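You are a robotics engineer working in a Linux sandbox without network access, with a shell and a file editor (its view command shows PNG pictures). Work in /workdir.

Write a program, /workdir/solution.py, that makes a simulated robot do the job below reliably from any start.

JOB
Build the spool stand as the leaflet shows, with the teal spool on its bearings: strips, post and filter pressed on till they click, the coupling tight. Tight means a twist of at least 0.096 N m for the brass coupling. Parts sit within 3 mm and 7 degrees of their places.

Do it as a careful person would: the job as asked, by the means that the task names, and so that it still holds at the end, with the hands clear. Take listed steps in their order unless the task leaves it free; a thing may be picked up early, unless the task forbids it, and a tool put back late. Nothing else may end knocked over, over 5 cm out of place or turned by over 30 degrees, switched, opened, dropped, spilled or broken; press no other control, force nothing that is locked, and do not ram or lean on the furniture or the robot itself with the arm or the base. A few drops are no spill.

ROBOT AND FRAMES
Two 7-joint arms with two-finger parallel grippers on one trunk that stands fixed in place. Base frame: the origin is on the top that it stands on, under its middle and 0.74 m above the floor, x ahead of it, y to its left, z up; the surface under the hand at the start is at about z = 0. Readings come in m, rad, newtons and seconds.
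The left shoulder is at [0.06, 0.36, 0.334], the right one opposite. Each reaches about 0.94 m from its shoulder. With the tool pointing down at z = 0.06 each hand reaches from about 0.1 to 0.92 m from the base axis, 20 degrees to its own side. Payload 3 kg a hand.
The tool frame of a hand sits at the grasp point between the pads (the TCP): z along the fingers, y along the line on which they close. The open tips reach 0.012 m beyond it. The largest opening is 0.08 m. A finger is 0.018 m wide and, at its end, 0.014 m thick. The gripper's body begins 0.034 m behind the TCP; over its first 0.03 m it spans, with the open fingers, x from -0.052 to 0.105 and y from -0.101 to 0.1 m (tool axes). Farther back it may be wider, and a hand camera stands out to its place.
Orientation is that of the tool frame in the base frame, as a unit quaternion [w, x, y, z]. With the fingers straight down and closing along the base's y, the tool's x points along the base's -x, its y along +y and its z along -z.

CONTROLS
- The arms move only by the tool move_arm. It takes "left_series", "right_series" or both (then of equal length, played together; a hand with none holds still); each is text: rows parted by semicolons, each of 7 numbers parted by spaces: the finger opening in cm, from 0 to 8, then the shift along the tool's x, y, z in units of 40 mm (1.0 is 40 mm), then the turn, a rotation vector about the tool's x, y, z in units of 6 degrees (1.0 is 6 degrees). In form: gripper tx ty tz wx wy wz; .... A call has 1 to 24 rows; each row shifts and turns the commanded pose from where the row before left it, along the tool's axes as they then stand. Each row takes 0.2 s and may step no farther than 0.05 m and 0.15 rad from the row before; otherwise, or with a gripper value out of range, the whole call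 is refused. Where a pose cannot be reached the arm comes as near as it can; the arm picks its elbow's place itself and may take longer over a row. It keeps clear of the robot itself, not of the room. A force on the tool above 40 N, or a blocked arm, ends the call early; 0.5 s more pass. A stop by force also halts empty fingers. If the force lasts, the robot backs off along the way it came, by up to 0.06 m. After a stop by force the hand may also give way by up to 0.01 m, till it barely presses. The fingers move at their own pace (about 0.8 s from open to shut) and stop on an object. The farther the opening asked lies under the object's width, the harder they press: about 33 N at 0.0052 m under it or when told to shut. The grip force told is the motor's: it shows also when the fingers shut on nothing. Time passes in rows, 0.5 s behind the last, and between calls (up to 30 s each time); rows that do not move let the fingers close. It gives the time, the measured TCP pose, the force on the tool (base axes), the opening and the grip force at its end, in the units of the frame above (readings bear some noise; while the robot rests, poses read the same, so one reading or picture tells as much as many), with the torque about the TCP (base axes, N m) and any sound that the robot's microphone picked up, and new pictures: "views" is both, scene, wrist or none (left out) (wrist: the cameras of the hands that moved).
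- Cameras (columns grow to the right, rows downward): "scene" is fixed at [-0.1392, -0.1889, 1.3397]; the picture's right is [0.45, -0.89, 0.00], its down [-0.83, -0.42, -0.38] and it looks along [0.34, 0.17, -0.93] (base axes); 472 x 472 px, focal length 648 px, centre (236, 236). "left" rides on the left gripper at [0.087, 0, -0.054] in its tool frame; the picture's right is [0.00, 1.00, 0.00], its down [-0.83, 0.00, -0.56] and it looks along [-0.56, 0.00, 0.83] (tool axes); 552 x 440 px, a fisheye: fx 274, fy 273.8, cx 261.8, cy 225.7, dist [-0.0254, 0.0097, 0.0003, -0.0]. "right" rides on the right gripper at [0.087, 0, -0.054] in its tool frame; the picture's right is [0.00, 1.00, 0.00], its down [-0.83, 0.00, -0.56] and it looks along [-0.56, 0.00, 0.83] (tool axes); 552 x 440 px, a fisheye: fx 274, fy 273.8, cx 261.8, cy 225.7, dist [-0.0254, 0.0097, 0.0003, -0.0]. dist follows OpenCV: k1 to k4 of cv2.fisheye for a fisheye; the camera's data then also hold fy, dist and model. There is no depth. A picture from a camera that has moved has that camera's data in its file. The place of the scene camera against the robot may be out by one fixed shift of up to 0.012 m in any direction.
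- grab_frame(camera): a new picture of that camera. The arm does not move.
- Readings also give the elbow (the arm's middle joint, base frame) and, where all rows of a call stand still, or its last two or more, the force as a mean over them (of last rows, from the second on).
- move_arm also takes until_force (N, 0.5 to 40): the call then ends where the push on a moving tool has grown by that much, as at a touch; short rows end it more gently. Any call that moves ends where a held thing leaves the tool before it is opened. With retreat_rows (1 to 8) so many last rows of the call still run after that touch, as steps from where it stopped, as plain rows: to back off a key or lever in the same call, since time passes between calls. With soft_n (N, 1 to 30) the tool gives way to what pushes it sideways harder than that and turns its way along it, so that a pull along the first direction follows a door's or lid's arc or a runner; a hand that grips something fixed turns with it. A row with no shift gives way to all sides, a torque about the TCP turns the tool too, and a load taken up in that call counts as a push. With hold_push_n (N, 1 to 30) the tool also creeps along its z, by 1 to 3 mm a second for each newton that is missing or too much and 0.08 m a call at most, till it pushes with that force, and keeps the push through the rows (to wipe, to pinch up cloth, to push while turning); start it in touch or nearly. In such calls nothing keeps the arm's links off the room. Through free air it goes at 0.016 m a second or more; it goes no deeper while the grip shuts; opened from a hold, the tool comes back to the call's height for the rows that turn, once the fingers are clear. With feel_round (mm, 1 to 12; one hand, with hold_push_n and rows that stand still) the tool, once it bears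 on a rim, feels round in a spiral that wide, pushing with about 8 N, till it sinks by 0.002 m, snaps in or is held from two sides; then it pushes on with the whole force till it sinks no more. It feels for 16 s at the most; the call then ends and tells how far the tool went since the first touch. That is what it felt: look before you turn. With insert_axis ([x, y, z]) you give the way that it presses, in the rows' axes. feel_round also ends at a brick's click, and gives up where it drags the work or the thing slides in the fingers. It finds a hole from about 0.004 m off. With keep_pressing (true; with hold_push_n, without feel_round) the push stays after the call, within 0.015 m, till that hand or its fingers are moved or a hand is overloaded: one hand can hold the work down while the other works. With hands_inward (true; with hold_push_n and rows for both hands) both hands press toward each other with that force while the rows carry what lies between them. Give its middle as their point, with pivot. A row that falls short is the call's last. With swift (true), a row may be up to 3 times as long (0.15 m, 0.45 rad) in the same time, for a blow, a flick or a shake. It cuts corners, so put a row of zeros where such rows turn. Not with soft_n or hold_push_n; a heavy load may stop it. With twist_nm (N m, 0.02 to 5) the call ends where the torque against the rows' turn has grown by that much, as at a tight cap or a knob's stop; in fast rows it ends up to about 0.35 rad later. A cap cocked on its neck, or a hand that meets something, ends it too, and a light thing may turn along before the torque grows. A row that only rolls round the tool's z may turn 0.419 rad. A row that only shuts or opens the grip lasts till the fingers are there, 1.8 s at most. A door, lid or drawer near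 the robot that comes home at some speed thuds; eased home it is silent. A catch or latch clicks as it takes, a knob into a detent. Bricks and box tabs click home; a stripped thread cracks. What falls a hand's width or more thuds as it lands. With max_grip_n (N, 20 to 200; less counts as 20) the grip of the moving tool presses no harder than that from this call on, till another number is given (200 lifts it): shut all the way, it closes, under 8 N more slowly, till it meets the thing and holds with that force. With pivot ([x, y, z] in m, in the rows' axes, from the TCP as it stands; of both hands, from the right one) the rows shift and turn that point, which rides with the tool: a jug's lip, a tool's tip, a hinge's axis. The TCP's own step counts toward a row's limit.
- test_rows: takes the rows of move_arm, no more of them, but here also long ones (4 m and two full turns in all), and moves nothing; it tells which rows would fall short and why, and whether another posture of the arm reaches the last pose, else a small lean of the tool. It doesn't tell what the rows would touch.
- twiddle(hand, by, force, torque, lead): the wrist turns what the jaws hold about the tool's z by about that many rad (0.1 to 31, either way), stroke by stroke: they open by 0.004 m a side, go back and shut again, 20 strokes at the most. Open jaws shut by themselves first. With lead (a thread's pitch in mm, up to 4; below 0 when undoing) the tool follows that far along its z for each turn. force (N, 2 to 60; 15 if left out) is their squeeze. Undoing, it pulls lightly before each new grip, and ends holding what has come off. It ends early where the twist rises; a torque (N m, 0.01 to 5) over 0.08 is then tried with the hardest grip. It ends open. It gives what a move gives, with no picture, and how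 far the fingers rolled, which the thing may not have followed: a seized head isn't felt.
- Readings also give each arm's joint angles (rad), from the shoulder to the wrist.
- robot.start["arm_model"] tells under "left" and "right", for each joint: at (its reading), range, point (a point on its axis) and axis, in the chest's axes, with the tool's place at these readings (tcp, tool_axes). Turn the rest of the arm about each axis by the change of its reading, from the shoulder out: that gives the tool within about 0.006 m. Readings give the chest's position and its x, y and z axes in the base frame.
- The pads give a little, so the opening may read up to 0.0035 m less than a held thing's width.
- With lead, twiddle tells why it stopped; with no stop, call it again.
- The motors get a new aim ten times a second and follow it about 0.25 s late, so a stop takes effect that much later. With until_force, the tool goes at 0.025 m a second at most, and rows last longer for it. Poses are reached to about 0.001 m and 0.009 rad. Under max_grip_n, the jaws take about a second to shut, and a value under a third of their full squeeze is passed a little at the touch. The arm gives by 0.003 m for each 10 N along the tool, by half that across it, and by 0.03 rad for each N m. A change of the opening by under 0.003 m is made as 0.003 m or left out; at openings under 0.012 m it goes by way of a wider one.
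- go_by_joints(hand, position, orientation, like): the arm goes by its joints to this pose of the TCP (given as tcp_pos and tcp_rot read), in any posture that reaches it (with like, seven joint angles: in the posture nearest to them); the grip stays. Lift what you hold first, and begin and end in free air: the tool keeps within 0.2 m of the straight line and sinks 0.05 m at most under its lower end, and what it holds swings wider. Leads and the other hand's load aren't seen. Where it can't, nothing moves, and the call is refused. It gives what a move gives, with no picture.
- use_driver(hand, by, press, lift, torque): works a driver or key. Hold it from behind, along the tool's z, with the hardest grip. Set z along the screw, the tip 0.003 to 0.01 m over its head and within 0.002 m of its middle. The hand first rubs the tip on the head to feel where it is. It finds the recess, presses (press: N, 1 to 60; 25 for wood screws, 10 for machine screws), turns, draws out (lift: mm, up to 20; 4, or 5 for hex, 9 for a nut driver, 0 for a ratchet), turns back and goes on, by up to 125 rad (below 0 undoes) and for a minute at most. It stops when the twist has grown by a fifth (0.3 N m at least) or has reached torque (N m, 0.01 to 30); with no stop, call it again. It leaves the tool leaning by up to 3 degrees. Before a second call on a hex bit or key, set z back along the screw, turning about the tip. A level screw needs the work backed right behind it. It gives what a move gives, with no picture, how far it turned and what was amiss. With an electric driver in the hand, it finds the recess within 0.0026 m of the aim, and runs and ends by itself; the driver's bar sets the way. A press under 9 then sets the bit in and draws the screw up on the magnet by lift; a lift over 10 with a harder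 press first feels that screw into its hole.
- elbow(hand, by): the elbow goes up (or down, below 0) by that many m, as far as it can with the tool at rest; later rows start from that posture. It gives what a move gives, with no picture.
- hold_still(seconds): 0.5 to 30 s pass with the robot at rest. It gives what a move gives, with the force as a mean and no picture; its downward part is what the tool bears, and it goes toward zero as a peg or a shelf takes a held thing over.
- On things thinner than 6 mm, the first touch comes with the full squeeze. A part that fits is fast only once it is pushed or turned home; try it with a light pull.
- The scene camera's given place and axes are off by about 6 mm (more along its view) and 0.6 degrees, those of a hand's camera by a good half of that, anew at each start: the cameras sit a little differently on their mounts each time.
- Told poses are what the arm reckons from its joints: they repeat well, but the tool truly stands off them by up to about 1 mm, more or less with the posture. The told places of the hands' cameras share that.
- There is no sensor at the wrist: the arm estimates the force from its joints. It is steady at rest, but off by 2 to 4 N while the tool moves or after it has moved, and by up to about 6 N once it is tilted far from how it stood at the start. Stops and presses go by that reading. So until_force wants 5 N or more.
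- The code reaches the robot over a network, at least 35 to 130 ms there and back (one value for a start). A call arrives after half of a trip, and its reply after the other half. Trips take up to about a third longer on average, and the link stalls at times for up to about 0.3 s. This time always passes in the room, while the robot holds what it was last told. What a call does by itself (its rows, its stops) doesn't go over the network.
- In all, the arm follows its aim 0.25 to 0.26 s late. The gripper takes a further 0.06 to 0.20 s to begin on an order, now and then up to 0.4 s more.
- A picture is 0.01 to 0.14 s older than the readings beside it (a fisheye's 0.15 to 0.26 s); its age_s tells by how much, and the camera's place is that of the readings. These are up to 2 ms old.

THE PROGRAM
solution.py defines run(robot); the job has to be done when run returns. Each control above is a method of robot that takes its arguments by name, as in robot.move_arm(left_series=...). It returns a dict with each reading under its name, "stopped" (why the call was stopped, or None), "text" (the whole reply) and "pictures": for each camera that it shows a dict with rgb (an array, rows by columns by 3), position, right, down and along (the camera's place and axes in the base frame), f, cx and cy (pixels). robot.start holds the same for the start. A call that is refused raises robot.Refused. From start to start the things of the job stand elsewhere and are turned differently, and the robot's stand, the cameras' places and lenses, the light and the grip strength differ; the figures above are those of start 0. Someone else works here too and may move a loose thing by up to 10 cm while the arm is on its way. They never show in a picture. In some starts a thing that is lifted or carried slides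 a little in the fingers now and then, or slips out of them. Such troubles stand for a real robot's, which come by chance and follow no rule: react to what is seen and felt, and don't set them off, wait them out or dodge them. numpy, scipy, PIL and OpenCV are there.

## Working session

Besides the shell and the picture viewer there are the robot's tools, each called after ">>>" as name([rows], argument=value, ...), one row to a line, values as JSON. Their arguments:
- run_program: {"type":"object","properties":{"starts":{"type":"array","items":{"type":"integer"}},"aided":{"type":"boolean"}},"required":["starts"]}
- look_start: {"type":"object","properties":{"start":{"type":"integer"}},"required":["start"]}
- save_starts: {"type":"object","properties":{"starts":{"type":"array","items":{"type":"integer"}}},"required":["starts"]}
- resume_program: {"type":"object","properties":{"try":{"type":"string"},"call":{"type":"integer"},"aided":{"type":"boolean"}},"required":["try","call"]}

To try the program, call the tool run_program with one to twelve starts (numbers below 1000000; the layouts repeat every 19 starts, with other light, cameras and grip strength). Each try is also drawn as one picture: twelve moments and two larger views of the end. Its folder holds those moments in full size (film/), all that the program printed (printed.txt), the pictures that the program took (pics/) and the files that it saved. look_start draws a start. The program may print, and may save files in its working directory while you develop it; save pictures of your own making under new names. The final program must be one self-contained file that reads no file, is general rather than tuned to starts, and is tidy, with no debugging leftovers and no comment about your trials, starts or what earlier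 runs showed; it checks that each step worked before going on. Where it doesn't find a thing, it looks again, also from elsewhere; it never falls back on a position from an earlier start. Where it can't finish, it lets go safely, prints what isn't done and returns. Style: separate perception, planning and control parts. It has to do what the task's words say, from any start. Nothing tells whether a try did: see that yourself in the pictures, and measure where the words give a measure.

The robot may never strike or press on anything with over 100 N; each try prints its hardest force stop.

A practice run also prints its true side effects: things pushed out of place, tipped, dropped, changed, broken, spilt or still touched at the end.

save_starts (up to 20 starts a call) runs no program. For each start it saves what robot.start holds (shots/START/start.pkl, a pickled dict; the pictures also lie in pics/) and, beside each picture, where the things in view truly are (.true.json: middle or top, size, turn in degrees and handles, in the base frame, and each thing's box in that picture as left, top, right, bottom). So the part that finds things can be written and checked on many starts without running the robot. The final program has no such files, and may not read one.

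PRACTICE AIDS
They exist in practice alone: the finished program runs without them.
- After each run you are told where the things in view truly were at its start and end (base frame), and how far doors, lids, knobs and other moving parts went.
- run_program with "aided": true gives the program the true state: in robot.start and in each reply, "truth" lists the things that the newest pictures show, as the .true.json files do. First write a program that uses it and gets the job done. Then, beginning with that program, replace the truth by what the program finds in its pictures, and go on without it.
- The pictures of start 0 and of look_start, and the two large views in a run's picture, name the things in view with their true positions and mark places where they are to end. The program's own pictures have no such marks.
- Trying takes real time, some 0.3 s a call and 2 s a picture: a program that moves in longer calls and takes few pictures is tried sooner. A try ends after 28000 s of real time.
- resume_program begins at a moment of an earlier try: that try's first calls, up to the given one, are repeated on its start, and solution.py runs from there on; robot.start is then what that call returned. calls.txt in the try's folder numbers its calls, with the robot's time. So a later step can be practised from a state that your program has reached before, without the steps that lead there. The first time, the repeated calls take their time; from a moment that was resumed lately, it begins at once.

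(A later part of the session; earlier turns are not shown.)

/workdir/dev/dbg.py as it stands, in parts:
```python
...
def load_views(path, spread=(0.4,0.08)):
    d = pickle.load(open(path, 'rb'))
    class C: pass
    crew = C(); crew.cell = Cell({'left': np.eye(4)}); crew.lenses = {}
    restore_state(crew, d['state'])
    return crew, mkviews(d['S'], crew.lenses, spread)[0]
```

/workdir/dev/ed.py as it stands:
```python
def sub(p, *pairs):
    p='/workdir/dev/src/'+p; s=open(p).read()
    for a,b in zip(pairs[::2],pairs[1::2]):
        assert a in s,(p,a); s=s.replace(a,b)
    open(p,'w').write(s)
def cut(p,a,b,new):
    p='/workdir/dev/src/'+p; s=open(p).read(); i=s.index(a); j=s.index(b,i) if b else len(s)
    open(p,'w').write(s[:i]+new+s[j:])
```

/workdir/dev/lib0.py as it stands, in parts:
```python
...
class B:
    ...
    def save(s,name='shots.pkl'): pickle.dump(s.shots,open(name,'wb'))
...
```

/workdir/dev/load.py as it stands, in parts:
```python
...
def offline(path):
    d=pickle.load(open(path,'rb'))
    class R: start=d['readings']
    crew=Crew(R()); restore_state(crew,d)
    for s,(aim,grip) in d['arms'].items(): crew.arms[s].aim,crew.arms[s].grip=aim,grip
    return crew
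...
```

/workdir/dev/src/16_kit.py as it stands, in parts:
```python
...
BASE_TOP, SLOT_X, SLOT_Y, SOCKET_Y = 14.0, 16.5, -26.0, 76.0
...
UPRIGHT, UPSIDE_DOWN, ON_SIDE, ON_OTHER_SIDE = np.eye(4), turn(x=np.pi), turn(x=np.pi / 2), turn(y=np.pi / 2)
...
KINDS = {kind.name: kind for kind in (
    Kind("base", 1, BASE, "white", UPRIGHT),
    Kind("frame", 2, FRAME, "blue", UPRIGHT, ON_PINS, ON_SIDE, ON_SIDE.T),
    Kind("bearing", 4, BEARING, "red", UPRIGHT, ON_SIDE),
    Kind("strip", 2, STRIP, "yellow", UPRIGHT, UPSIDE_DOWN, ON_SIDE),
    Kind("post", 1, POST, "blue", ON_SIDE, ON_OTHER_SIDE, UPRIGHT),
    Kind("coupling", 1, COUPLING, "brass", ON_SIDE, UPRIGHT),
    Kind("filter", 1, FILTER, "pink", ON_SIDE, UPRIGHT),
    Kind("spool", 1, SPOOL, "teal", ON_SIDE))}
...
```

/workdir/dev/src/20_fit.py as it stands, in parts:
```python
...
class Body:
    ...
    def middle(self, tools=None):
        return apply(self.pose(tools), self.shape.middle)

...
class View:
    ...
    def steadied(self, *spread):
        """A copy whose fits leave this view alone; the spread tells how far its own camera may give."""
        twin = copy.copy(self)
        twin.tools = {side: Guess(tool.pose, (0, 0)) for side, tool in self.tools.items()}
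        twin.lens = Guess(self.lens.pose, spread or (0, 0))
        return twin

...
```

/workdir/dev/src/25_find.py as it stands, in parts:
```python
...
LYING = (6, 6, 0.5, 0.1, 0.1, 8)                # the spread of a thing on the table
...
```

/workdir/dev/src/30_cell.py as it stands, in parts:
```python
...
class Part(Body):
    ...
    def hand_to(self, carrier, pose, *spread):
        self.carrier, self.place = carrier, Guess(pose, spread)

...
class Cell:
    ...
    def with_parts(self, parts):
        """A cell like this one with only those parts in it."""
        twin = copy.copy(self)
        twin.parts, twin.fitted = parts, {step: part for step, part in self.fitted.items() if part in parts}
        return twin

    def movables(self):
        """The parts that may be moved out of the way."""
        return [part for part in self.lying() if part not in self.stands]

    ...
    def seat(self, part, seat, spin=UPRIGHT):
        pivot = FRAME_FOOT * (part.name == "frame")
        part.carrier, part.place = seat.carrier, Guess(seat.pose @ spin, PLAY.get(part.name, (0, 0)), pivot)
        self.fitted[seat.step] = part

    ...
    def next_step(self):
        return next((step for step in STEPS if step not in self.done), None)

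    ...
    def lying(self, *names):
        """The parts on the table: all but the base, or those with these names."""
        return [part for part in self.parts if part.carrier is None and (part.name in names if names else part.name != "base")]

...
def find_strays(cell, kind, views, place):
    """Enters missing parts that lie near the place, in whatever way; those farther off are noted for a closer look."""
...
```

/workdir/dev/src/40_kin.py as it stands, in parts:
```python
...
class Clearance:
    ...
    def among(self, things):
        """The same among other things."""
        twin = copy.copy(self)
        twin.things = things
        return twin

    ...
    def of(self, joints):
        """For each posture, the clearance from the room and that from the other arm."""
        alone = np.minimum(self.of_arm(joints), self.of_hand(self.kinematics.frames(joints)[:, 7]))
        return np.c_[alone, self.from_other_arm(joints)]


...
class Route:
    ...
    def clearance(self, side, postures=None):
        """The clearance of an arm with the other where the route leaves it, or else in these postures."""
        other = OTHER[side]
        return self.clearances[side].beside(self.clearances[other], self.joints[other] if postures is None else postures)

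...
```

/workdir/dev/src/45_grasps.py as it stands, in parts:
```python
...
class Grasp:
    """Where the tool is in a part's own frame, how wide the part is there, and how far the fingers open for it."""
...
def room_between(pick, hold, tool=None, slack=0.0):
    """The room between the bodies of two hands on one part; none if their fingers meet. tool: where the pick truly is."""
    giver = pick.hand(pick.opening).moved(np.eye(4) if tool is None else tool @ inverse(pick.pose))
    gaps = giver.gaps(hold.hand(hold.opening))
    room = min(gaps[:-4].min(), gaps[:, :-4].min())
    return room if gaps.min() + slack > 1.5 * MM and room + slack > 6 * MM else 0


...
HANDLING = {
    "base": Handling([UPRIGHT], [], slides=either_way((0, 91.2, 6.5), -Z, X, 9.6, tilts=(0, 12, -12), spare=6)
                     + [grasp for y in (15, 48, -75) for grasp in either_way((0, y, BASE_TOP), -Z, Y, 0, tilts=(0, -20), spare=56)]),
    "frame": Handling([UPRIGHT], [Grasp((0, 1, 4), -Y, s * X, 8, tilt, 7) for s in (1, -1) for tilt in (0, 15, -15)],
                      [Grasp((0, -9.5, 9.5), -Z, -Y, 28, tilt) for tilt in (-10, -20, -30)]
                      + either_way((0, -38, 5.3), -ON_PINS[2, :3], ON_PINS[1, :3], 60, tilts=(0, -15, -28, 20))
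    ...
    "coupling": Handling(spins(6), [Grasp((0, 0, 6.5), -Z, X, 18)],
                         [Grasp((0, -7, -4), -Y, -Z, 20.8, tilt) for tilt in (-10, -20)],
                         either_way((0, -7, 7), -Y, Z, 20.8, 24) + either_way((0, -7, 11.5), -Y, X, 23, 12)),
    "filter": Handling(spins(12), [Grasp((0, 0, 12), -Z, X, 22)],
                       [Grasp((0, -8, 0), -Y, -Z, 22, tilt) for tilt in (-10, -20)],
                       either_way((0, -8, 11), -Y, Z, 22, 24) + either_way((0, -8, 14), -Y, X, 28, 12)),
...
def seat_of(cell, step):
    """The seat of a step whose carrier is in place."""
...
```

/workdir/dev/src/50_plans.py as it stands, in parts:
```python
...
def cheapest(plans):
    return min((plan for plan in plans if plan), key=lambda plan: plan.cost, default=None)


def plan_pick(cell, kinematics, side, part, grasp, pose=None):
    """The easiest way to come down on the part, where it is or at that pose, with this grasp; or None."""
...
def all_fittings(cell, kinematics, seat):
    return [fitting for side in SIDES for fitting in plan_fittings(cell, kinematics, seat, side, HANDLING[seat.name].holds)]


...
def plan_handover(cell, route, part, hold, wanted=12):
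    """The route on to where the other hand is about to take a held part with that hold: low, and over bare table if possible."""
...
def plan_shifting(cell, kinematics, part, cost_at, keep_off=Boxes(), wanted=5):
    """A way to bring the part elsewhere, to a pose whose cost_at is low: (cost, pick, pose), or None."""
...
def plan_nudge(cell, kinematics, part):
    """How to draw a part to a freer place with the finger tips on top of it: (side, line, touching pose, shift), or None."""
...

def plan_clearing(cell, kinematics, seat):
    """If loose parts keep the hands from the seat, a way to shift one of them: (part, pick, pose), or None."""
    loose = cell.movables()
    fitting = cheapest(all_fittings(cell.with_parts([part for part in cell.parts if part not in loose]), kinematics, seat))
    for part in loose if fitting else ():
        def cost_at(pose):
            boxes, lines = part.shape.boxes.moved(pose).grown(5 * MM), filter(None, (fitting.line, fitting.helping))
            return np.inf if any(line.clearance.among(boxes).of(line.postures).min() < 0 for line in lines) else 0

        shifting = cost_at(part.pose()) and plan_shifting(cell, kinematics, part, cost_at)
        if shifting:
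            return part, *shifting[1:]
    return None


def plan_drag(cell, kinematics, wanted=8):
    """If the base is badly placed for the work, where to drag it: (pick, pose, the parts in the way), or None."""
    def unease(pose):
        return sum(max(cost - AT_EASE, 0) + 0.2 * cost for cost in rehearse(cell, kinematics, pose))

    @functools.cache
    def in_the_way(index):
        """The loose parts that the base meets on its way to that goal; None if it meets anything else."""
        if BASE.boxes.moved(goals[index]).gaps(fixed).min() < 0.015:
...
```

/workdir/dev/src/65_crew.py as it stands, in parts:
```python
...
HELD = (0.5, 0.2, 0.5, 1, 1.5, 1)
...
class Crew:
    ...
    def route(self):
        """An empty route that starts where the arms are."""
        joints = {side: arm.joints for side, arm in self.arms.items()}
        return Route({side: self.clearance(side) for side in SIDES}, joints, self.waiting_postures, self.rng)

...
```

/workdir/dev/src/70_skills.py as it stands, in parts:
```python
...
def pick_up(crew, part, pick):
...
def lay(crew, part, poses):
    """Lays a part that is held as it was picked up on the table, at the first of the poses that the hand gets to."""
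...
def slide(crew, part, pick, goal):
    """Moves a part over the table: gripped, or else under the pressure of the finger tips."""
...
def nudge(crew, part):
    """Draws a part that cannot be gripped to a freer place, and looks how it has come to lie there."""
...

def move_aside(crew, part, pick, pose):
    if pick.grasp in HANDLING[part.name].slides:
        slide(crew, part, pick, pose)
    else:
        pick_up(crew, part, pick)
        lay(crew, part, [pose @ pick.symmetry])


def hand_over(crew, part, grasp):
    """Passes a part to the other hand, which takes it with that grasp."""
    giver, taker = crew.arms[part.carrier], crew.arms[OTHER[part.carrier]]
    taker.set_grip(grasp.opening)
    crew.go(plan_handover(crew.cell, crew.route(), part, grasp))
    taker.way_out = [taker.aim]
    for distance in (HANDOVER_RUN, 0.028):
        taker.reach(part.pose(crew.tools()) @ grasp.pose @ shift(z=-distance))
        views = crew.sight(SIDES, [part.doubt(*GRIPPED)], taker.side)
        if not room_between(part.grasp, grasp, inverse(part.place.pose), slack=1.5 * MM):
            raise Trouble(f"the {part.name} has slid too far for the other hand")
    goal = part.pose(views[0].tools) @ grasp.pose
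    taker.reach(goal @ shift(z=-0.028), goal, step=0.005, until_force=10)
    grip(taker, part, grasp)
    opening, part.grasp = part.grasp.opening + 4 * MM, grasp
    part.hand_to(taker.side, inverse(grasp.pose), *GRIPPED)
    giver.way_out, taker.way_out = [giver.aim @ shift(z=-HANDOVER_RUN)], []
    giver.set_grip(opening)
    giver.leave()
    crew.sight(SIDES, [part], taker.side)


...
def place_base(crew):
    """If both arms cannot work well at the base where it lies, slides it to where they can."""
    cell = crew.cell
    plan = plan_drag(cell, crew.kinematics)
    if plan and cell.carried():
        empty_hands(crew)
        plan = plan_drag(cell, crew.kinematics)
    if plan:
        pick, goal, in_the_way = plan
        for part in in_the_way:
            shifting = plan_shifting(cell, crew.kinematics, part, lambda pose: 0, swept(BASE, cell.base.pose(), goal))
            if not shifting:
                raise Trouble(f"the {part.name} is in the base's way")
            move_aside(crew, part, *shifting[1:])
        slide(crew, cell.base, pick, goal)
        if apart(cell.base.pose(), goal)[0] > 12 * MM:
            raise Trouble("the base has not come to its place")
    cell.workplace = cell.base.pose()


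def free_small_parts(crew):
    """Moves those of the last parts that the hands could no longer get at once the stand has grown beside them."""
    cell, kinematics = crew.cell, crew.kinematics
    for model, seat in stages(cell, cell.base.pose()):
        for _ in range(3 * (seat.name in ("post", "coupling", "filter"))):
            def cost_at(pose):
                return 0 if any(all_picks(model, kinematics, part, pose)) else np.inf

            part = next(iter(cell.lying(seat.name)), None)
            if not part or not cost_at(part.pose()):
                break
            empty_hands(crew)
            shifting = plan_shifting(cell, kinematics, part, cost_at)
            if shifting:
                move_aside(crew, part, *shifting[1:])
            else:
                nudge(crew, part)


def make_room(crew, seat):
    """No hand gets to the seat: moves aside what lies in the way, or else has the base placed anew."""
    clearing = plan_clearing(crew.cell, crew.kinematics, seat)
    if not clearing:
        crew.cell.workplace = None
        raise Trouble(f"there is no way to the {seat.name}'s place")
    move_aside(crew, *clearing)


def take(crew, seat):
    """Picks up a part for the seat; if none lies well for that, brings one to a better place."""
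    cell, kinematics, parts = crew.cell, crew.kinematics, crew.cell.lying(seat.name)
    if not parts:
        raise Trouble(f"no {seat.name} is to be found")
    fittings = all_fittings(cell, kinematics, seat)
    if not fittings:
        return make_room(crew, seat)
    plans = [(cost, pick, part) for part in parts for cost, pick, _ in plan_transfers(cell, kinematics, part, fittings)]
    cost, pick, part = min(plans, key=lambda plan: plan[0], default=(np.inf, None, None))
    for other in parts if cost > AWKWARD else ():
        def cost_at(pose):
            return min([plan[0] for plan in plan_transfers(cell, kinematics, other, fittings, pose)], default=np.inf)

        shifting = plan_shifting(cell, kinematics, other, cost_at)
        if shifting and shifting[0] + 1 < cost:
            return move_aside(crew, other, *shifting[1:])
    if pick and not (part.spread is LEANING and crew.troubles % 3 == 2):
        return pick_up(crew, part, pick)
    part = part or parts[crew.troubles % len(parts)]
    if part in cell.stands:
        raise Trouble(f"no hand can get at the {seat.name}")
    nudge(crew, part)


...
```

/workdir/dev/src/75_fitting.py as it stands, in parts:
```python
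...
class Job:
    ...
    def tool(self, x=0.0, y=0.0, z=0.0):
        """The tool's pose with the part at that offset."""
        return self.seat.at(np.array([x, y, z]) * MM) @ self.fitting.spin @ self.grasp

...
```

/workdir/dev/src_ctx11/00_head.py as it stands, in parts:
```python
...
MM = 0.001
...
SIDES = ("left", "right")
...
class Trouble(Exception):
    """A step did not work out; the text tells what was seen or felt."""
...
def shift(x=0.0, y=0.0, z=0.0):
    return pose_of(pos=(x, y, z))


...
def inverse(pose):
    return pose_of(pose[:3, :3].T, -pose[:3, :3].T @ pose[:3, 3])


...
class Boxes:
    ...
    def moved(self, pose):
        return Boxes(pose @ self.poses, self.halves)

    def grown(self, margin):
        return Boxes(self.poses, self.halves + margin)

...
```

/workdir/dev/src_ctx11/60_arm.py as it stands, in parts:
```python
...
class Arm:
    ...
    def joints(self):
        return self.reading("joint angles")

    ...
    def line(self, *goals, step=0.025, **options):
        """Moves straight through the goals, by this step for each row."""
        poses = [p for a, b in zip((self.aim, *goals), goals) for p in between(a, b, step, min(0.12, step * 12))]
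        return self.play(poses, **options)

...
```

>>> run_program(starts=[29,30,32,33], aided=true)

```text
start 29: the program ran to its end; ended at 2397 s after 1776 calls; force stops 0; side effects: none; picture: runs/075_start29/film.png
truly, at the start (base frame, m): white stand base middle [0.199, 0.019, 0.007], turned -14.0 degrees; blue side frame middle [0.294, 0.232, 0.012], turned 4.0 degrees; blue side frame middle [0.364, -0.017, 0.012], turned 79.0 degrees; ball bearing middle [0.277, -0.155, 0.015], turned -101.0 degrees; ball bearing middle [0.318, -0.163, 0.015], turned -101.0 degrees; ball bearing middle [0.359, -0.171, 0.015], turned -101.0 degrees; ball bearing middle [0.4, -0.179, 0.015], turned -101.0 degrees; teal filament spool middle [0.404, -0.281, 0.084], turned 10.0 degrees; yellow cover strip middle [0.403, 0.19, 0.005], turned -96.0 degrees; yellow cover strip middle [0.469, 0.182, 0.005], turned -77.0 degrees; blue guide post middle [0.461, 0.035, 0.01], turned 46.0 degrees; brass coupling middle [0.44, 0.288, 0.009], turned -11.0 degrees; leaflet middle [0.612, 0.022, 0.133], turned -90.0 degrees; grey spool chock middle [0.404, -0.281, 0.011], turned -80.0 degrees; blue radio module middle [0.425, -0.395, 0.007], turned -90.0 degrees; grey bearing holder middle [0.338, -0.167, 0.008], turned -101.0 degrees
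truly, at the end (base frame, m): white stand base middle [0.299, 0.086, 0.007], turned -17.0 degrees; blue side frame middle [0.316, 0.054, 0.027], turned 73.0 degrees; blue side frame middle [0.267, 0.068, 0.027], turned -107.0 degrees; ball bearing middle [0.305, 0.01, 0.037], turned -107.0 degrees; ball bearing middle [0.251, 0.026, 0.037], turned -107.0 degrees; ball bearing middle [0.332, 0.096, 0.037], turned 73.0 degrees; teal filament spool middle [0.292, 0.061, 0.116], turned 74.0 degrees; yellow cover strip middle [0.327, 0.05, 0.037], turned -107.0 degrees; yellow cover strip middle [0.256, 0.071, 0.037], turned -107.0 degrees; blue guide post middle [0.321, 0.158, 0.042], turned -17.0 degrees; pink dust filter middle [0.321, 0.158, 0.101], turned 153.0 degrees; grey bearing holder middle [0.34, -0.186, 0.008], turned -86.0 degrees; leaflet middle [0.612, 0.022, 0.133], turned -90.0 degrees; grey spool chock middle [0.404, -0.281, 0.011], turned -80.0 degrees; green motor driver middle [0.365, -0.395, 0.011], turned -90.0 degrees; blue radio module middle [0.425, -0.395, 0.007], turned -90.0 degrees
inject frame
Trouble: the left hand is shut and empty.
inject frame
Trouble: the right hand is shut and empty.
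Trouble: no bearing is to be found.
inject strip
Trouble: the left hand is shut and empty.
inject post
Trouble: the right hand is shut and empty.
inject filter
Trouble: the right hand is shut and empty.
done 12 calls 1776

start 30: the program ran to its end; ended at 2039 s after 1476 calls; force stops 0; side effects: none; picture: runs/075_start30/film.png
truly, at the start (base frame, m): white stand base middle [0.302, -0.02, 0.007], turned 2.0 degrees; blue side frame middle [0.234, 0.206, 0.012], turned 104.0 degrees; blue side frame middle [0.373, 0.305, 0.012], turned -161.0 degrees; ball bearing middle [0.245, -0.172, 0.015], turned -81.0 degrees; ball bearing middle [0.286, -0.166, 0.015], turned -81.0 degrees; ball bearing middle [0.328, -0.159, 0.015], turned -81.0 degrees; ball bearing middle [0.369, -0.153, 0.015], turned -81.0 degrees; teal filament spool middle [0.34, -0.264, 0.084], turned 2.0 degrees; yellow cover strip middle [0.403, 0.123, 0.005], turned -89.0 degrees; yellow cover strip middle [0.48, 0.188, 0.005], turned -103.0 degrees; blue guide post middle [0.316, 0.16, 0.01], turned -9.0 degrees; brass coupling middle [0.478, 0.098, 0.009], turned 177.0 degrees; pink dust filter middle [0.483, 0.349, 0.011], turned 75.0 degrees; leaflet middle [0.626, 0.007, 0.133], turned -88.0 degrees; blue radio module middle [0.425, -0.395, 0.007], turned -90.0 degrees; grey spool chock middle [0.34, -0.264, 0.011], turned -88.0 degrees
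truly, at the end (base frame, m): white stand base middle [0.32, 0.022, 0.007], turned -4.0 degrees; blue side frame middle [0.344, -0.005, 0.027], turned 86.0 degrees; blue side frame middle [0.294, -0.002, 0.027], turned -94.0 degrees; ball bearing middle [0.344, -0.051, 0.037], turned -94.0 degrees; teal filament spool middle [0.319, -0.004, 0.116], turned 86.0 degrees; yellow cover strip middle [0.355, -0.006, 0.037], turned -94.0 degrees; yellow cover strip middle [0.282, -0.001, 0.037], turned -94.0 degrees; blue guide post middle [0.325, 0.098, 0.042], turned 177.0 degrees; pink dust filter middle [0.325, 0.098, 0.101], turned 45.0 degrees; leaflet middle [0.626, 0.007, 0.133], turned -88.0 degrees; grey bearing holder middle [0.307, -0.163, 0.008], turned -81.0 degrees; grey spool chock middle [0.34, -0.264, 0.011], turned -88.0 degrees; green motor driver middle [0.365, -0.395, 0.011], turned -90.0 degrees; blue radio module middle [0.425, -0.395, 0.007], turned -90.0 degrees; purple motor driver middle [0.315, -0.395, 0.011], turned -90.0 degrees
inject frame
Trouble: the left hand is shut and empty.
inject bearing
Trouble: the left hand is shut and empty.
Trouble: there is no way to the strip's place.
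inject strip
Trouble: the right hand is shut and empty.
Trouble: the filter lies the other way round.
inject filter
Trouble: the left hand is shut and empty.
done 12 calls 1473

start 32: the program ran to its end; ended at 3404 s after 2336 calls; force stops 3, the hardest at 40 N; side effects: none; picture: runs/075_start32/film.png
truly, at the start (base frame, m): white stand base middle [0.192, -0.054, 0.007], turned -102.0 degrees; blue side frame middle [0.177, 0.103, 0.012], turned 30.0 degrees; blue side frame middle [0.206, 0.339, 0.012], turned -126.0 degrees; ball bearing middle [0.192, -0.195, 0.015], turned -87.0 degrees; ball bearing middle [0.234, -0.193, 0.015], turned -87.0 degrees; ball bearing middle [0.276, -0.191, 0.015], turned -87.0 degrees; teal filament spool middle [0.301, -0.297, 0.084], turned -22.0 degrees; yellow cover strip middle [0.355, 0.164, 0.005], turned -123.0 degrees; yellow cover strip middle [0.43, 0.134, 0.005], turned -91.0 degrees; blue guide post middle [0.413, -0.072, 0.01], turned 27.0 degrees; brass coupling middle [0.549, 0.231, 0.009], turned 77.0 degrees; pink dust filter middle [0.467, 0.255, 0.011], turned 48.0 degrees; leaflet middle [0.568, -0.013, 0.133], turned -90.0 degrees; blue radio module middle [0.375, -0.395, 0.007], turned -90.0 degrees; grey spool chock middle [0.301, -0.297, 0.011], turned -112.0 degrees; green motor driver middle [0.365, -0.45, 0.011], turned -90.0 degrees
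truly, at the end (base frame, m): white stand base middle [0.305, 0.018, 0.007], turned -60.0 degrees; blue side frame middle [0.295, -0.017, 0.027], turned 30.0 degrees; blue side frame middle [0.27, 0.027, 0.027], turned -150.0 degrees; ball bearing middle [0.307, 0.052, 0.037], turned -150.0 degrees; ball bearing middle [0.229, 0.007, 0.037], turned -150.0 degrees; ball bearing middle [0.257, -0.042, 0.037], turned 30.0 degrees; ball bearing middle [0.335, 0.003, 0.037], turned 31.0 degrees; teal filament spool middle [0.301, -0.297, 0.084], turned -22.0 degrees; yellow cover strip middle [0.3, -0.027, 0.037], turned 30.0 degrees; yellow cover strip middle [0.264, 0.037, 0.037], turned 30.0 degrees; blue guide post middle [0.371, 0.056, 0.042], turned 121.0 degrees; brass coupling middle [0.371, 0.056, 0.083], turned 30.0 degrees; grey bearing holder middle [0.213, -0.194, 0.008], turned -87.0 degrees; leaflet middle [0.568, -0.013, 0.133], turned -90.0 degrees; grey spool chock middle [0.301, -0.297, 0.011], turned -112.0 degrees; purple motor driver middle [0.265, -0.395, 0.011], turned -90.0 degrees
inject frame
Trouble: the left hand is shut and empty.
inject frame
Trouble: the right hand is shut and empty.
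inject strip
Trouble: the left hand is shut and empty.
Trouble: the strip lies the other way round.
inject post
Trouble: the right hand is shut and empty.
inject coupling
Trouble: the right hand is shut and empty.
Trouble: the right hand is shut and empty.
Trouble: the filter lies the other way round.
Trouble: the right hand is shut and empty.
Trouble: no hand gets a good hold on the filter.
Trouble: the filter does not go into its place.
inject filter
Trouble: the right hand is shut and empty.
Trouble: no hand can get at the filter.
Trouble: no hand can get at the filter.
Trouble: no hand can get at the filter.
Giving up: there have been too many troubles. Not done: filter, spool
done 10 calls 2336

start 33: the program ran to its end; ended at 1493 s after 1047 calls; force stops 0; side effects: none; picture: runs/075_start33/film.png
truly, at the start (base frame, m): white stand base middle [0.368, -0.011, 0.007], turned 100.0 degrees; blue side frame middle [0.192, -0.069, 0.012], turned -64.0 degrees; blue side frame middle [0.229, 0.292, 0.012], turned -174.0 degrees; ball bearing middle [0.247, -0.189, 0.015], turned -87.0 degrees; ball bearing middle [0.289, -0.187, 0.015], turned -87.0 degrees; ball bearing middle [0.331, -0.185, 0.015], turned -87.0 degrees; ball bearing middle [0.373, -0.183, 0.015], turned -87.0 degrees; teal filament spool middle [0.319, -0.277, 0.084], turned 4.0 degrees; yellow cover strip middle [0.337, 0.14, 0.005], turned -68.0 degrees; yellow cover strip middle [0.414, 0.142, 0.005], turned -90.0 degrees; blue guide post middle [0.388, 0.297, 0.01], turned -167.0 degrees; brass coupling middle [0.457, 0.312, 0.009], turned 132.0 degrees; pink dust filter middle [0.204, 0.129, 0.011], turned 121.0 degrees; blue radio module middle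 [0.425, -0.395, 0.007], turned -90.0 degrees; leaflet middle [0.622, -0.037, 0.133], turned -90.0 degrees; green motor driver middle [0.365, -0.395, 0.011], turned -90.0 degrees
truly, at the end (base frame, m): white stand base middle [0.34, 0.025, 0.007], turned 84.0 degrees; blue side frame middle [0.368, 0.047, 0.027], turned 174.0 degrees; blue side frame middle [0.364, -0.003, 0.027], turned -6.0 degrees; ball bearing middle [0.408, -0.012, 0.037], turned -6.0 degrees; ball bearing middle [0.318, -0.002, 0.037], turned 174.0 degrees; ball bearing middle [0.413, 0.046, 0.037], turned 176.0 degrees; ball bearing middle [0.324, 0.059, 0.037], turned 178.0 degrees; teal filament spool middle [0.319, -0.277, 0.084], turned 4.0 degrees; yellow cover strip middle [0.337, 0.14, 0.005], turned -68.0 degrees; yellow cover strip middle [0.381, 0.065, 0.028], turned -6.0 degrees; blue guide post middle [0.388, 0.297, 0.01], turned -167.0 degrees; brass coupling middle [0.457, 0.312, 0.009], turned 132.0 degrees; pink dust filter middle [0.204, 0.129, 0.011], turned 121.0 degrees; leaflet middle [0.622, -0.037, 0.133], turned -90.0 degrees
inject frame
Trouble: the left hand is shut and empty.
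inject bearing
Trouble: the right hand is shut and empty.
inject strip
Trouble: the right hand is shut and empty.
Trouble: there is no way to the strip's place.
Trouble: there is no way to the strip's place.
Trouble: there is no way to the strip's place.
Trouble: there is no way to the strip's place.
Trouble: there is no way to the strip's place.
Trouble: the strip is in the base's way.
Trouble: there is no way to the strip's place.
Giving up: there have been too many troubles. Not done: strip, strip, post, coupling, filter, spool
done 6 calls 1047
```

```bash
cd /workdir; sed -n '/INJECT drop strip/,$p' runs/075_start33/log.txt | grep ">>\|TROUBLE\|LOSE\|enter\|INJECT" | grep -v "look_at\|back_off" | cut -c1-170 | head -50; echo; sed -n '/do_step (.filter/,$p' runs/075_start32/log.txt | grep ">>\|TROUBLE\|LOSE\|enter\|INJECT\|stopped.*40" | grep -v "look_at\|back_off" | cut -c1-190
```

```text
[913] INJECT drop strip [0.426 0.062 0.177] [-0.011  0.008  0.013]
[916] TROUBLE the right hand is shut and empty @ check_grip:2098<play:2115<line:2121<reach:2125<swing:2168<go:2243<bring:2637<_brought:3088<do_step:2904
[916] LOSE strip [0.414 0.069 0.19 ]
[917] >> review
[932] enter strip mid [0.381 0.065 0.028] up [0. 1. 0.] 
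[957] >> do_step ('strip', 1)
[957] TROUBLE there is no way to the strip's place @ make_room:2539<take:2550<fetch:2574<do_step:2902
[957] >> review
[972] >> place_base
[972] >> do_step ('strip', 1)
[972] TROUBLE there is no way to the strip's place @ make_room:2539<take:2550<fetch:2574<do_step:2902
[972] >> review
[986] >> place_base
[986] >> do_step ('strip', 1)
[986] TROUBLE there is no way to the strip's place @ make_room:2539<take:2550<fetch:2574<do_step:2902
[986] >> review
[1000] >> place_base
[1000] >> do_step ('strip', 1)
[1000] TROUBLE there is no way to the strip's place @ make_room:2539<take:2550<fetch:2574<do_step:2902
[1000] >> review
[1014] >> place_base
[1014] >> do_step ('strip', 1)
[1014] TROUBLE there is no way to the strip's place @ make_room:2539<take:2550<fetch:2574<do_step:2902
[1014] >> review
[1029] >> place_base
[1029] TROUBLE the strip is in the base's way @ place_base:2507
[1029] >> review
[1043] >> place_base
[1043] >> do_step ('strip', 1)
[1043] TROUBLE there is no way to the strip's place @ make_room:2539<take:2550<fetch:2574<do_step:2902

[1584] >> do_step ('filter',)
[1584] >> pick_up filter right tilt20 c0.1
[1595] TROUBLE the filter lies the other way round @ come_down:2378<pick_up:2387
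[1597] >> review
[1634] >> do_step ('filter',)
[1634] >> pick_up filter right tilt20 c0.2
[1654] >> lay filter 
[1655] TROUBLE the right hand is shut and empty @ check_grip:2098<play:2115<line:2121<reach:2125<go:2241<travel:2247<lay:2405
[1655] LOSE filter [0.464 0.257 0.165]
[1656] >> review
[1708] enter filter mid [0.325 0.111 0.015] up [-0.    0.01 -1.  ] LEANS
[1708] >> do_step ('filter',)
[1708] >> nudge filter
[1717] LOSE filter [0.313 0.139 0.015]
[1717] >> review
[1733] enter filter mid [0.316 0.135 0.02 ] up [-0.    0.03  1.  ] LEANS
[1748] >> nudge filter
[1758] LOSE filter [0.305 0.162 0.02 ]
[1758] >> review
[1771] enter filter mid [0.31  0.15  0.014] up [-0.02  0.02 -1.  ] LEANS
[1786] >> nudge filter
[1798] LOSE filter [0.31  0.18  0.014]
[1798] >> review
[1813] enter filter mid [0.31  0.175 0.02 ] up [-0.02  0.01  1.  ] LEANS
[1830] >> nudge filter
[1841] LOSE filter [0.321 0.203 0.02 ]
[1841] >> review
[1856] enter filter mid [0.321 0.2   0.014] up [-0.    0.02 -1.  ] LEANS
[1872] >> nudge filter
[1882]   t=2724.5 move r [323.6 208.3  40.5] F [-1.3  0.4 -0.4] w4.1 g0 {'hold_push_n': 7, 'insert_axis': [1.2246467991473532e-16, -0.0, 1.0]}  stopped in row 4 (right hand): the force on th
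[1884] LOSE filter [0.332 0.227 0.014]
[1884] >> review
[1899] enter filter mid [0.324 0.206 0.015] up [ 0.01 -0.01 -1.  ] LEANS
[1916] >> nudge filter
[1925]   t=2790.9 move r [323.8 206.3  40.7] F [-2.1  1.   1. ] w4.1 g0 {'until_force': 6}  stopped in row 8 (right hand): the force on the tool changed by as much as was asked; the commande
[1928] LOSE filter [0.312 0.178 0.015]
[1928] >> review
[1943] enter filter mid [0.313 0.179 0.014] up [-0.01 -0.   -1.  ] LEANS
[1959] >> nudge filter
[1968]   t=2862.5 move r [313.4 180.2  40.6] F [-2.5  1.2  1. ] w4.1 g0 {'until_force': 6}  stopped in row 8 (right hand): the force on the tool changed by as much as was asked; the commande
[1969]   t=2864.2 move r [319.2 195.2  40.6] F [-0.8  0.2  1.9] w4.1 g0 {'hold_push_n': 7, 'insert_axis': [1.2246467991473532e-16, -0.0, 1.0]}  stopped in row 6 (right hand): the force on th
[1971] LOSE filter [0.325 0.207 0.014]
[1971] >> review
[1987] enter filter mid [0.319 0.19  0.02 ] up [0. 0. 1.] LEANS
[2003] >> nudge filter
[2012]   t=2934.3 move r [319.1 189.9  40.5] F [-0.9  0.9 -0.2] w4.1 g0 {'until_force': 6}  stopped in row 9 (right hand): the force on the tool changed by as much as was asked; the commande
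[2013]   t=2935.4 move r [318.3 195.3  40.5] F [-0.6  0.   0.7] w4.1 g0 {'hold_push_n': 7, 'insert_axis': [1.2246467991473532e-16, -0.0, 1.0]}  stopped in row 3 (right hand): the force on th
[2015] LOSE filter [0.307 0.218 0.02 ]
[2015] >> review
[2029] enter filter mid [0.319 0.193 0.02 ] up [-0.01  0.03  1.  ] LEANS
[2047] >> nudge filter
[2056]   t=3006.1 move r [320.  193.1  40.7] F [-1.6  1.6 -0.8] w4.1 g0 {'until_force': 6}  stopped in row 9 (right hand): the force on the tool changed by as much as was asked; the commande
[2059] LOSE filter [0.34  0.214 0.02 ]
[2059] >> review
[2072] enter filter mid [0.339 0.212 0.014] up [ 0. -0. -1.] LEANS
[2087] >> nudge filter
[2096]   t=3071.5 move r [339.5 212.4  40.5] F [-2.2 -0.2  0.2] w4.1 g0 {'until_force': 6}  stopped in row 8 (right hand): the force on the tool changed by as much as was asked; the commande
[2099] LOSE filter [0.369 0.212 0.014]
[2099] >> review
[2117] enter filter mid [0.368 0.214 0.02 ] up [-0.01  0.01  1.  ] LEANS
[2133] TROUBLE no hand gets a good hold on the filter @ fetch:2588<do_step:2902
[2133] >> review
[2147] >> do_step ('filter',)
[2147] >> pick_up filter right tilt0.0 c0.2
[2167] >> bring ('filter',) right tilt0.0 c0.1
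[2188]   t=3199.3 move r [371.4  56.3 125.3] F [-1.   0.   0.9] w21.3 g35 {'until_force': 6}  stopped in row 3 (right hand): the force on the tool changed by as much as was asked; the comman
[2198]   t=3206.7 move r [371.5  56.4 125.2] F [-1.4  0.3  0.9] w21.3 g35 {'until_force': 6}  stopped in row 3 (right hand): the force on the tool changed by as much as was asked; the comman
[2208]   t=3214.0 move r [371.3  55.9 125. ] F [-0.8  0.3  1.2] w21.3 g35 {'until_force': 6}  stopped in row 3 (right hand): the force on the tool changed by as much as was asked; the comman
[2218]   t=3221.4 move r [371.7  56.4 125.1] F [-1.1  0.4  1.4] w21.3 g35 {'until_force': 6}  stopped in row 3 (right hand): the force on the tool changed by as much as was asked; the comman
[2218] TROUBLE the filter does not go into its place @ set_on:2673<fit_by_pressing:2848<do_step:2905
[2220] >> review
[2252] >> do_step ('filter',)
[2252] >> bring ('filter',) right tilt0.0 c0.1
[2254] INJECT drop filter [ 0.427 -0.307  0.326] [0.009 0.1   0.   ]
[2257] TROUBLE the right hand is shut and empty @ check_grip:2098<play:2115<line:2121<reach:2125<swing:2168<go:2243<bring:2637<_brought:3088<do_step:2904
[2257] LOSE filter [ 0.445 -0.125  0.266]
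[2258] >> review
[2289] enter filter mid [ 0.417 -0.347  0.011] up [ 0.  1. -0.] 
[2304] >> do_step ('filter',)
[2304] >> nudge filter
[2304] TROUBLE no hand can get at the filter @ nudge:2435
[2304] >> review
[2317] >> do_step ('filter',)
[2317] >> nudge filter
[2317] TROUBLE no hand can get at the filter @ nudge:2435
[2317] >> review
[2332] >> do_step ('filter',)
[2332] >> nudge filter
[2332] TROUBLE no hand can get at the filter @ nudge:2435
```

```bash
cd /workdir; python3 -c "
from PIL import Image
a=[Image.open(f'runs/075_start{s}/film.png').crop((0,600,1280,1000)) for s in (33,32)]
o=Image.new('RGB',(1280,800)); [o.paste(x,(0,400*k)) for k,x in enumerate(a)]; o.save('tmp/a.png')"
```

```text
(no output)
```

View /workdir/tmp/a.png

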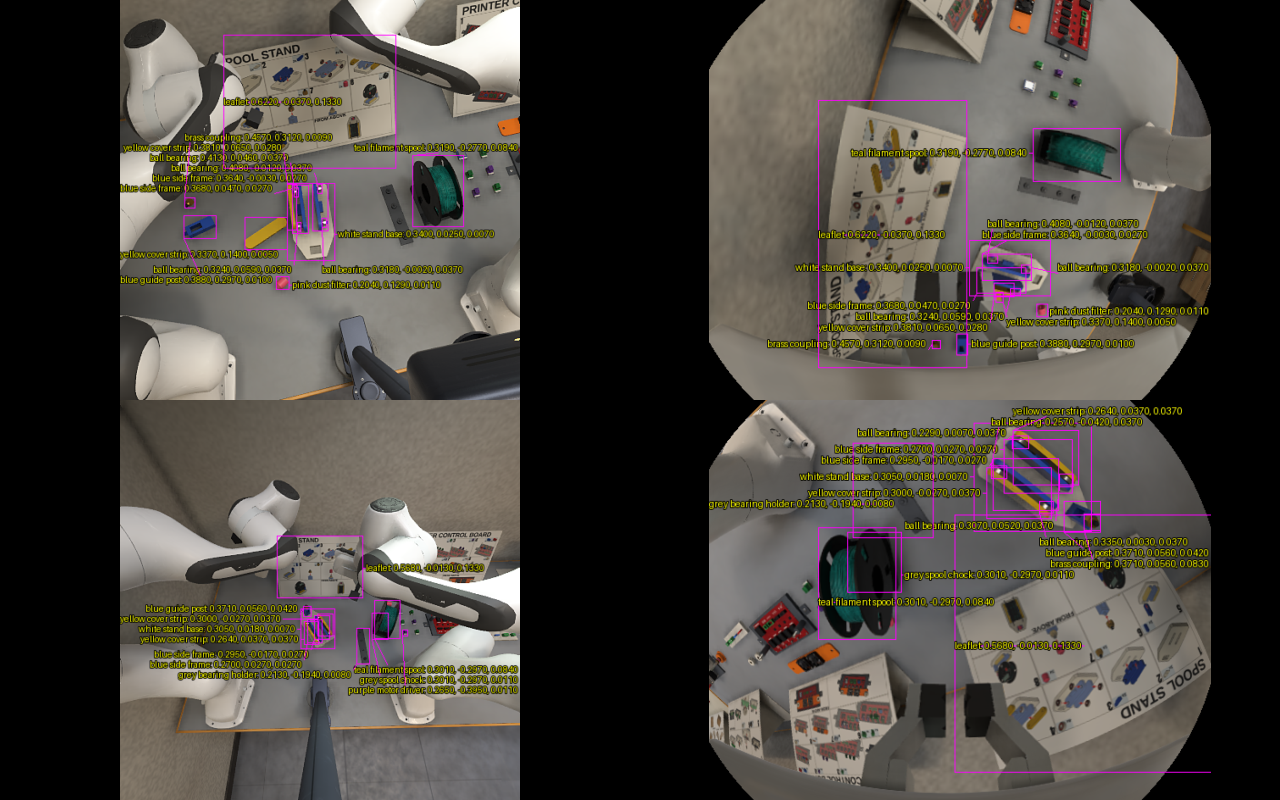

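```bash
cd /workdir; f(){ grep ">>\|TROUBLE\|LOSE\|enter\|INJECT" runs/$1/log.txt | grep -v "look_at\|back_off" | grep -B$3 -A$4 "$2" | cut -c1-130; }; f 075_start30 "no way to" 3 8; echo; f 075_start29 "no bearing" 22 8; f 074_start27 "no free way" 4 5
```

```text
[779] >> hand_over strip tilt-30.5 [-48.  21.   4.]
[801] >> bring ('strip', 1) right tilt-30.5 c0.9
[852] >> do_step ('strip', -1)
[852] TROUBLE there is no way to the strip's place @ make_room:2539<take:2550<fetch:2574<do_step:2902
[852] >> review
[884] >> place_base
[884] >> do_step ('strip', -1)
[884] >> slide strip left tilt15 c0.0 
[902] >> pick_up strip right tilt-15 c0.1
[921] >> hand_over strip tilt-30.5 [-48.  21.   4.]
[925] INJECT drop strip [0.469 0.107 0.196] [-0.019 -0.018  0.036]
[928] TROUBLE the right hand is shut and empty @ check_grip:2098<play:2115<line:2121<reach:2125<swing:2168<go:2243<hand_over:2462

[252] INJECT drop frame [ 0.268 -0.132  0.207] [0.005 0.1   0.   ]
[255] TROUBLE the right hand is shut and empty @ check_grip:2098<play:2115<line:2121<reach:2125<swing:2168<go:2243<bring:2637<_bro
[255] LOSE frame [0.277 0.059 0.191]
[256] >> review
[287] LOSE bearing [ 0.276 -0.155  0.014]
[287] enter frame mid [ 0.211 -0.059  0.012] up [-0.  0.  1.] 
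[311] LOSE bearing [ 0.317 -0.164  0.014]
[311] LOSE bearing [ 0.358 -0.17   0.014]
[311] enter bearing mid [ 0.319 -0.189  0.014] up [ 0. -0.  1.] 
[546] >> do_step ('frame', -1)
[546] >> pick_up frame right tilt-20 c0.4
[563] >> hand_over frame tilt0 [ 0. 13.  4.]
[590] >> bring ('frame', -1) left tilt0 c0.3
[620] >> do_step ('bearing', 1, 1)
[620] >> pick_up bearing left tilt-12 c0.1
[643] >> hand_over bearing tilt-30 [  0.   5. -11.]
[668] >> bring ('bearing', 1, 1) right tilt-30 c0.4
[707] >> do_step ('bearing', 1, -1)
[707] >> pick_up bearing left tilt-12 c0.1
[726] >> hand_over bearing tilt-30 [  0.   5. -11.]
[751] >> bring ('bearing', 1, -1) right tilt-30 c0.4
[793] >> do_step ('bearing', -1, 1)
[793] TROUBLE no bearing is to be found @ take:2547<fetch:2574<do_step:2902
[793] >> review
[818] enter bearing mid [ 0.277 -0.191  0.014] up [ 0. -0.  1.] 
[818] enter bearing mid [ 0.36  -0.184  0.014] up [-0. -0.  1.] 
[831] >> do_step ('bearing', -1, 1)
[831] >> pick_up bearing left tilt-24 c0.3
[848] >> hand_over bearing tilt-20 [ 0.  4. -9.]
[870] >> bring ('bearing', -1, 1) right tilt-20 c1.7
[908] >> do_step ('bearing', -1, -1)
[755] >> hand_over strip tilt30.5 [-48.  21.   4.]
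[779] >> bring ('strip', -1) right tilt30.5 c1.4
[826] >> do_step ('post',)
[826] >> pick_up post right tilt-15 c0.4
[827] TROUBLE the arms find no free way @ go:2198<travel:2207<come_down:2331<pick_up:2346
[827] >> review
[857] >> do_step ('post',)
[857] >> pick_up post right tilt-28 c0.4
[876] >> hand_over post tilt15 [-3.  0. 66.]
[901] >> bring ('post',) left tilt15 c0.5
```

```bash
cd /workdir; export OMP_NUM_THREADS=1 OPENBLAS_NUM_THREADS=1; cat > /tmp/e.py <<'E'
exec(open('dev/ed.py').read())
sub('16_kit.py','"brass", ON_SIDE, UPRIGHT)','"brass", ON_SIDE, UPRIGHT, UPSIDE_DOWN)','"pink", ON_SIDE, UPRIGHT)','"pink", ON_SIDE, UPRIGHT, UPSIDE_DOWN)')
sub('45_grasps.py','''[Grasp((0, -7, -4), -Y, -Z, 20.8, tilt) for tilt in (-10, -20)],''','''[Grasp((0, -7, -4), -Y, -Z, 20.8, tilt) for tilt in (-10, -20)] + [Grasp((0, 0, 4.5), Z, X, 18, 20)],''',
'''[Grasp((0, -8, 0), -Y, -Z, 22, tilt) for tilt in (-10, -20)],''','''[Grasp((0, -8, 0), -Y, -Z, 22, tilt) for tilt in (-10, -20)] + [Grasp((0, 0, 10), Z, X, 22, 30)],''')
cut('50_plans.py','def plan_clearing','def plan_drag','''def plan_clearings(cell, kinematics, seat):
    """The loose parts that keep the hands from the seat, each with a way to shift it if there is one."""
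    loose = cell.movables()
    fitting = cheapest(all_fittings(cell.with_parts([part for part in cell.parts if part not in loose]), kinematics, seat))
    for part in loose if fitting else ():
        def cost_at(pose):
            boxes, lines = part.shape.boxes.moved(pose).grown(5 * MM), filter(None, (fitting.line, fitting.helping))
            return np.inf if any(line.clearance.among(boxes).of(line.postures).min() < 0 for line in lines) else 0

        if cost_at(part.pose()):
            yield part, plan_shifting(cell, kinematics, part, cost_at)


''')
cut('70_skills.py','def make_room','def take(','''def make_room(crew, seat):
    """No hand gets to the seat: moves aside what lies in the way, or else has the base placed anew."""
    for part, shifting in plan_clearings(crew.cell, crew.kinematics, seat):
        if shifting or part.middle()[2] > BASE_TOP * MM or crew.troubles:
            return move_aside(crew, part, shifting)
    crew.cell.workplace = None
    raise Trouble(f"there is no way to the {seat.name}'s place")


''')
cut('70_skills.py','def move_aside','def hand_over','''def move_aside(crew, part, shifting):
    """Brings a part elsewhere as planned; without a plan, nudges it."""
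    if not shifting:
        return nudge(crew, part)
    _, pick, pose = shifting
    if pick.grasp in HANDLING[part.name].slides:
        return slide(crew, part, pick, pose)
    pick_up(crew, part, pick)
    lay(crew, part, [pose @ pick.symmetry])


''')
sub('70_skills.py','''            move_aside(crew, part, *shifting[1:])
        slide(''','''            move_aside(crew, part, shifting)
        slide(''','''            shifting = plan_shifting(cell, kinematics, part, cost_at)
            if shifting:
                move_aside(crew, part, *shifting[1:])
            else:
                nudge(crew, part)
''','''            move_aside(crew, part, plan_shifting(cell, kinematics, part, cost_at))
''','move_aside(crew, other, *shifting[1:])','move_aside(crew, other, shifting)')
E
python3 /tmp/e.py; cat > /tmp/r.py <<'E'
exec(open('dev/load.py').read())
for n in ('filter','coupling'):
    H=HANDLING[n]; print(n,[round(room_between(p,H.holds[0])/MM) for p in H.picks])
crew=offline('runs/075_start33/ck_0957.pkl'); cell=crew.cell; seat=seat_of(cell,cell.next_step()); t=time.time()
for part,sh in plan_clearings(cell,crew.kinematics,seat):
    print(part.name,part.middle(),sh); pl=plan_nudge(cell,crew.kinematics,part); print(pl and (pl[0],pl[2][:3,3],pl[2][:3,2],pl[3]),time.time()-t)
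for n in (1708,1733,1771,1813):
    crew,V=load_views(glob.glob(f'runs/075_start32/rev_{int(n):04d}_*.pkl')[0]); cell=crew.cell
    cell.parts=[p for p in cell.parts if p.name!='filter']
    find_strays(cell,KINDS['filter'],[v.steadied(.7,.1) for v in V],np.array([.32,.14,0])); print([(p.middle(),p.pose()[2,:3],p.spread) for p in cell.lying('filter')])
crew=offline('runs/075_start32/ck_1708.pkl'); cell=crew.cell; seat=seat_of(cell,cell.next_step()); part=cell.lying('filter')[0]
for name in ('filter','coupling'):
    part.kind,part.name,part.shape=KINDS[name],name,KINDS[name].shape; part.hand_to(None,shift(.325,.14)@KINDS[name].rests[2],*LYING)
    pk=cheapest(plan_pick(cell,crew.kinematics,s,part,HANDLING[name].picks[-1]) for s in SIDES); print(pk and (pk.side,pk.cost))
    keep=part.place; part.hand_to(pk.side,inverse(pk.grasp.pose),*HELD); part.grasp=pk.grasp; r=crew.route(); r.joints[pk.side]=pk.line.first; t=time.time()
    r=plan_handover(cell,r,part,HANDLING[name].holds[0]); print(r and [r.tool(s)[:3,2:].T for s in SIDES],time.time()-t)
E
python3 /tmp/r.py
```

```text
filter [13, 18, 47]
coupling [15, 20, 48]
strip [0.381 0.065 0.028] None
('left', array([0.381, 0.065, 0.054]), array([ 0.,  0., -1.]), array([0.057, 0.057, 0.   ])) 1.9645633697509766
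[(array([0.324, 0.111, 0.014]), array([-0., -0., -1.]), (6, 6, 0.5, 0.1, 0.1, 8))]
[(array([0.316, 0.135, 0.014]), array([-0.,  0., -1.]), (6, 6, 0.5, 0.1, 0.1, 8))]
[(array([0.31 , 0.15 , 0.014]), array([-0.,  0., -1.]), (6, 6, 0.5, 0.1, 0.1, 8))]
[(array([0.31 , 0.175, 0.014]), array([ 0.,  0., -1.]), (6, 6, 0.5, 0.1, 0.1, 8))]
('right', np.float64(0.41091976383127027))
[array([[ 0.216, -0.883, -0.416],
       [ 0.343, -0.077,  0.314]]), array([[-0.257,  0.962, -0.094],
       [ 0.362, -0.153,  0.285]])] 5.556929588317871
('right', np.float64(0.10994748580897427))
None 0.26429319381713867
```

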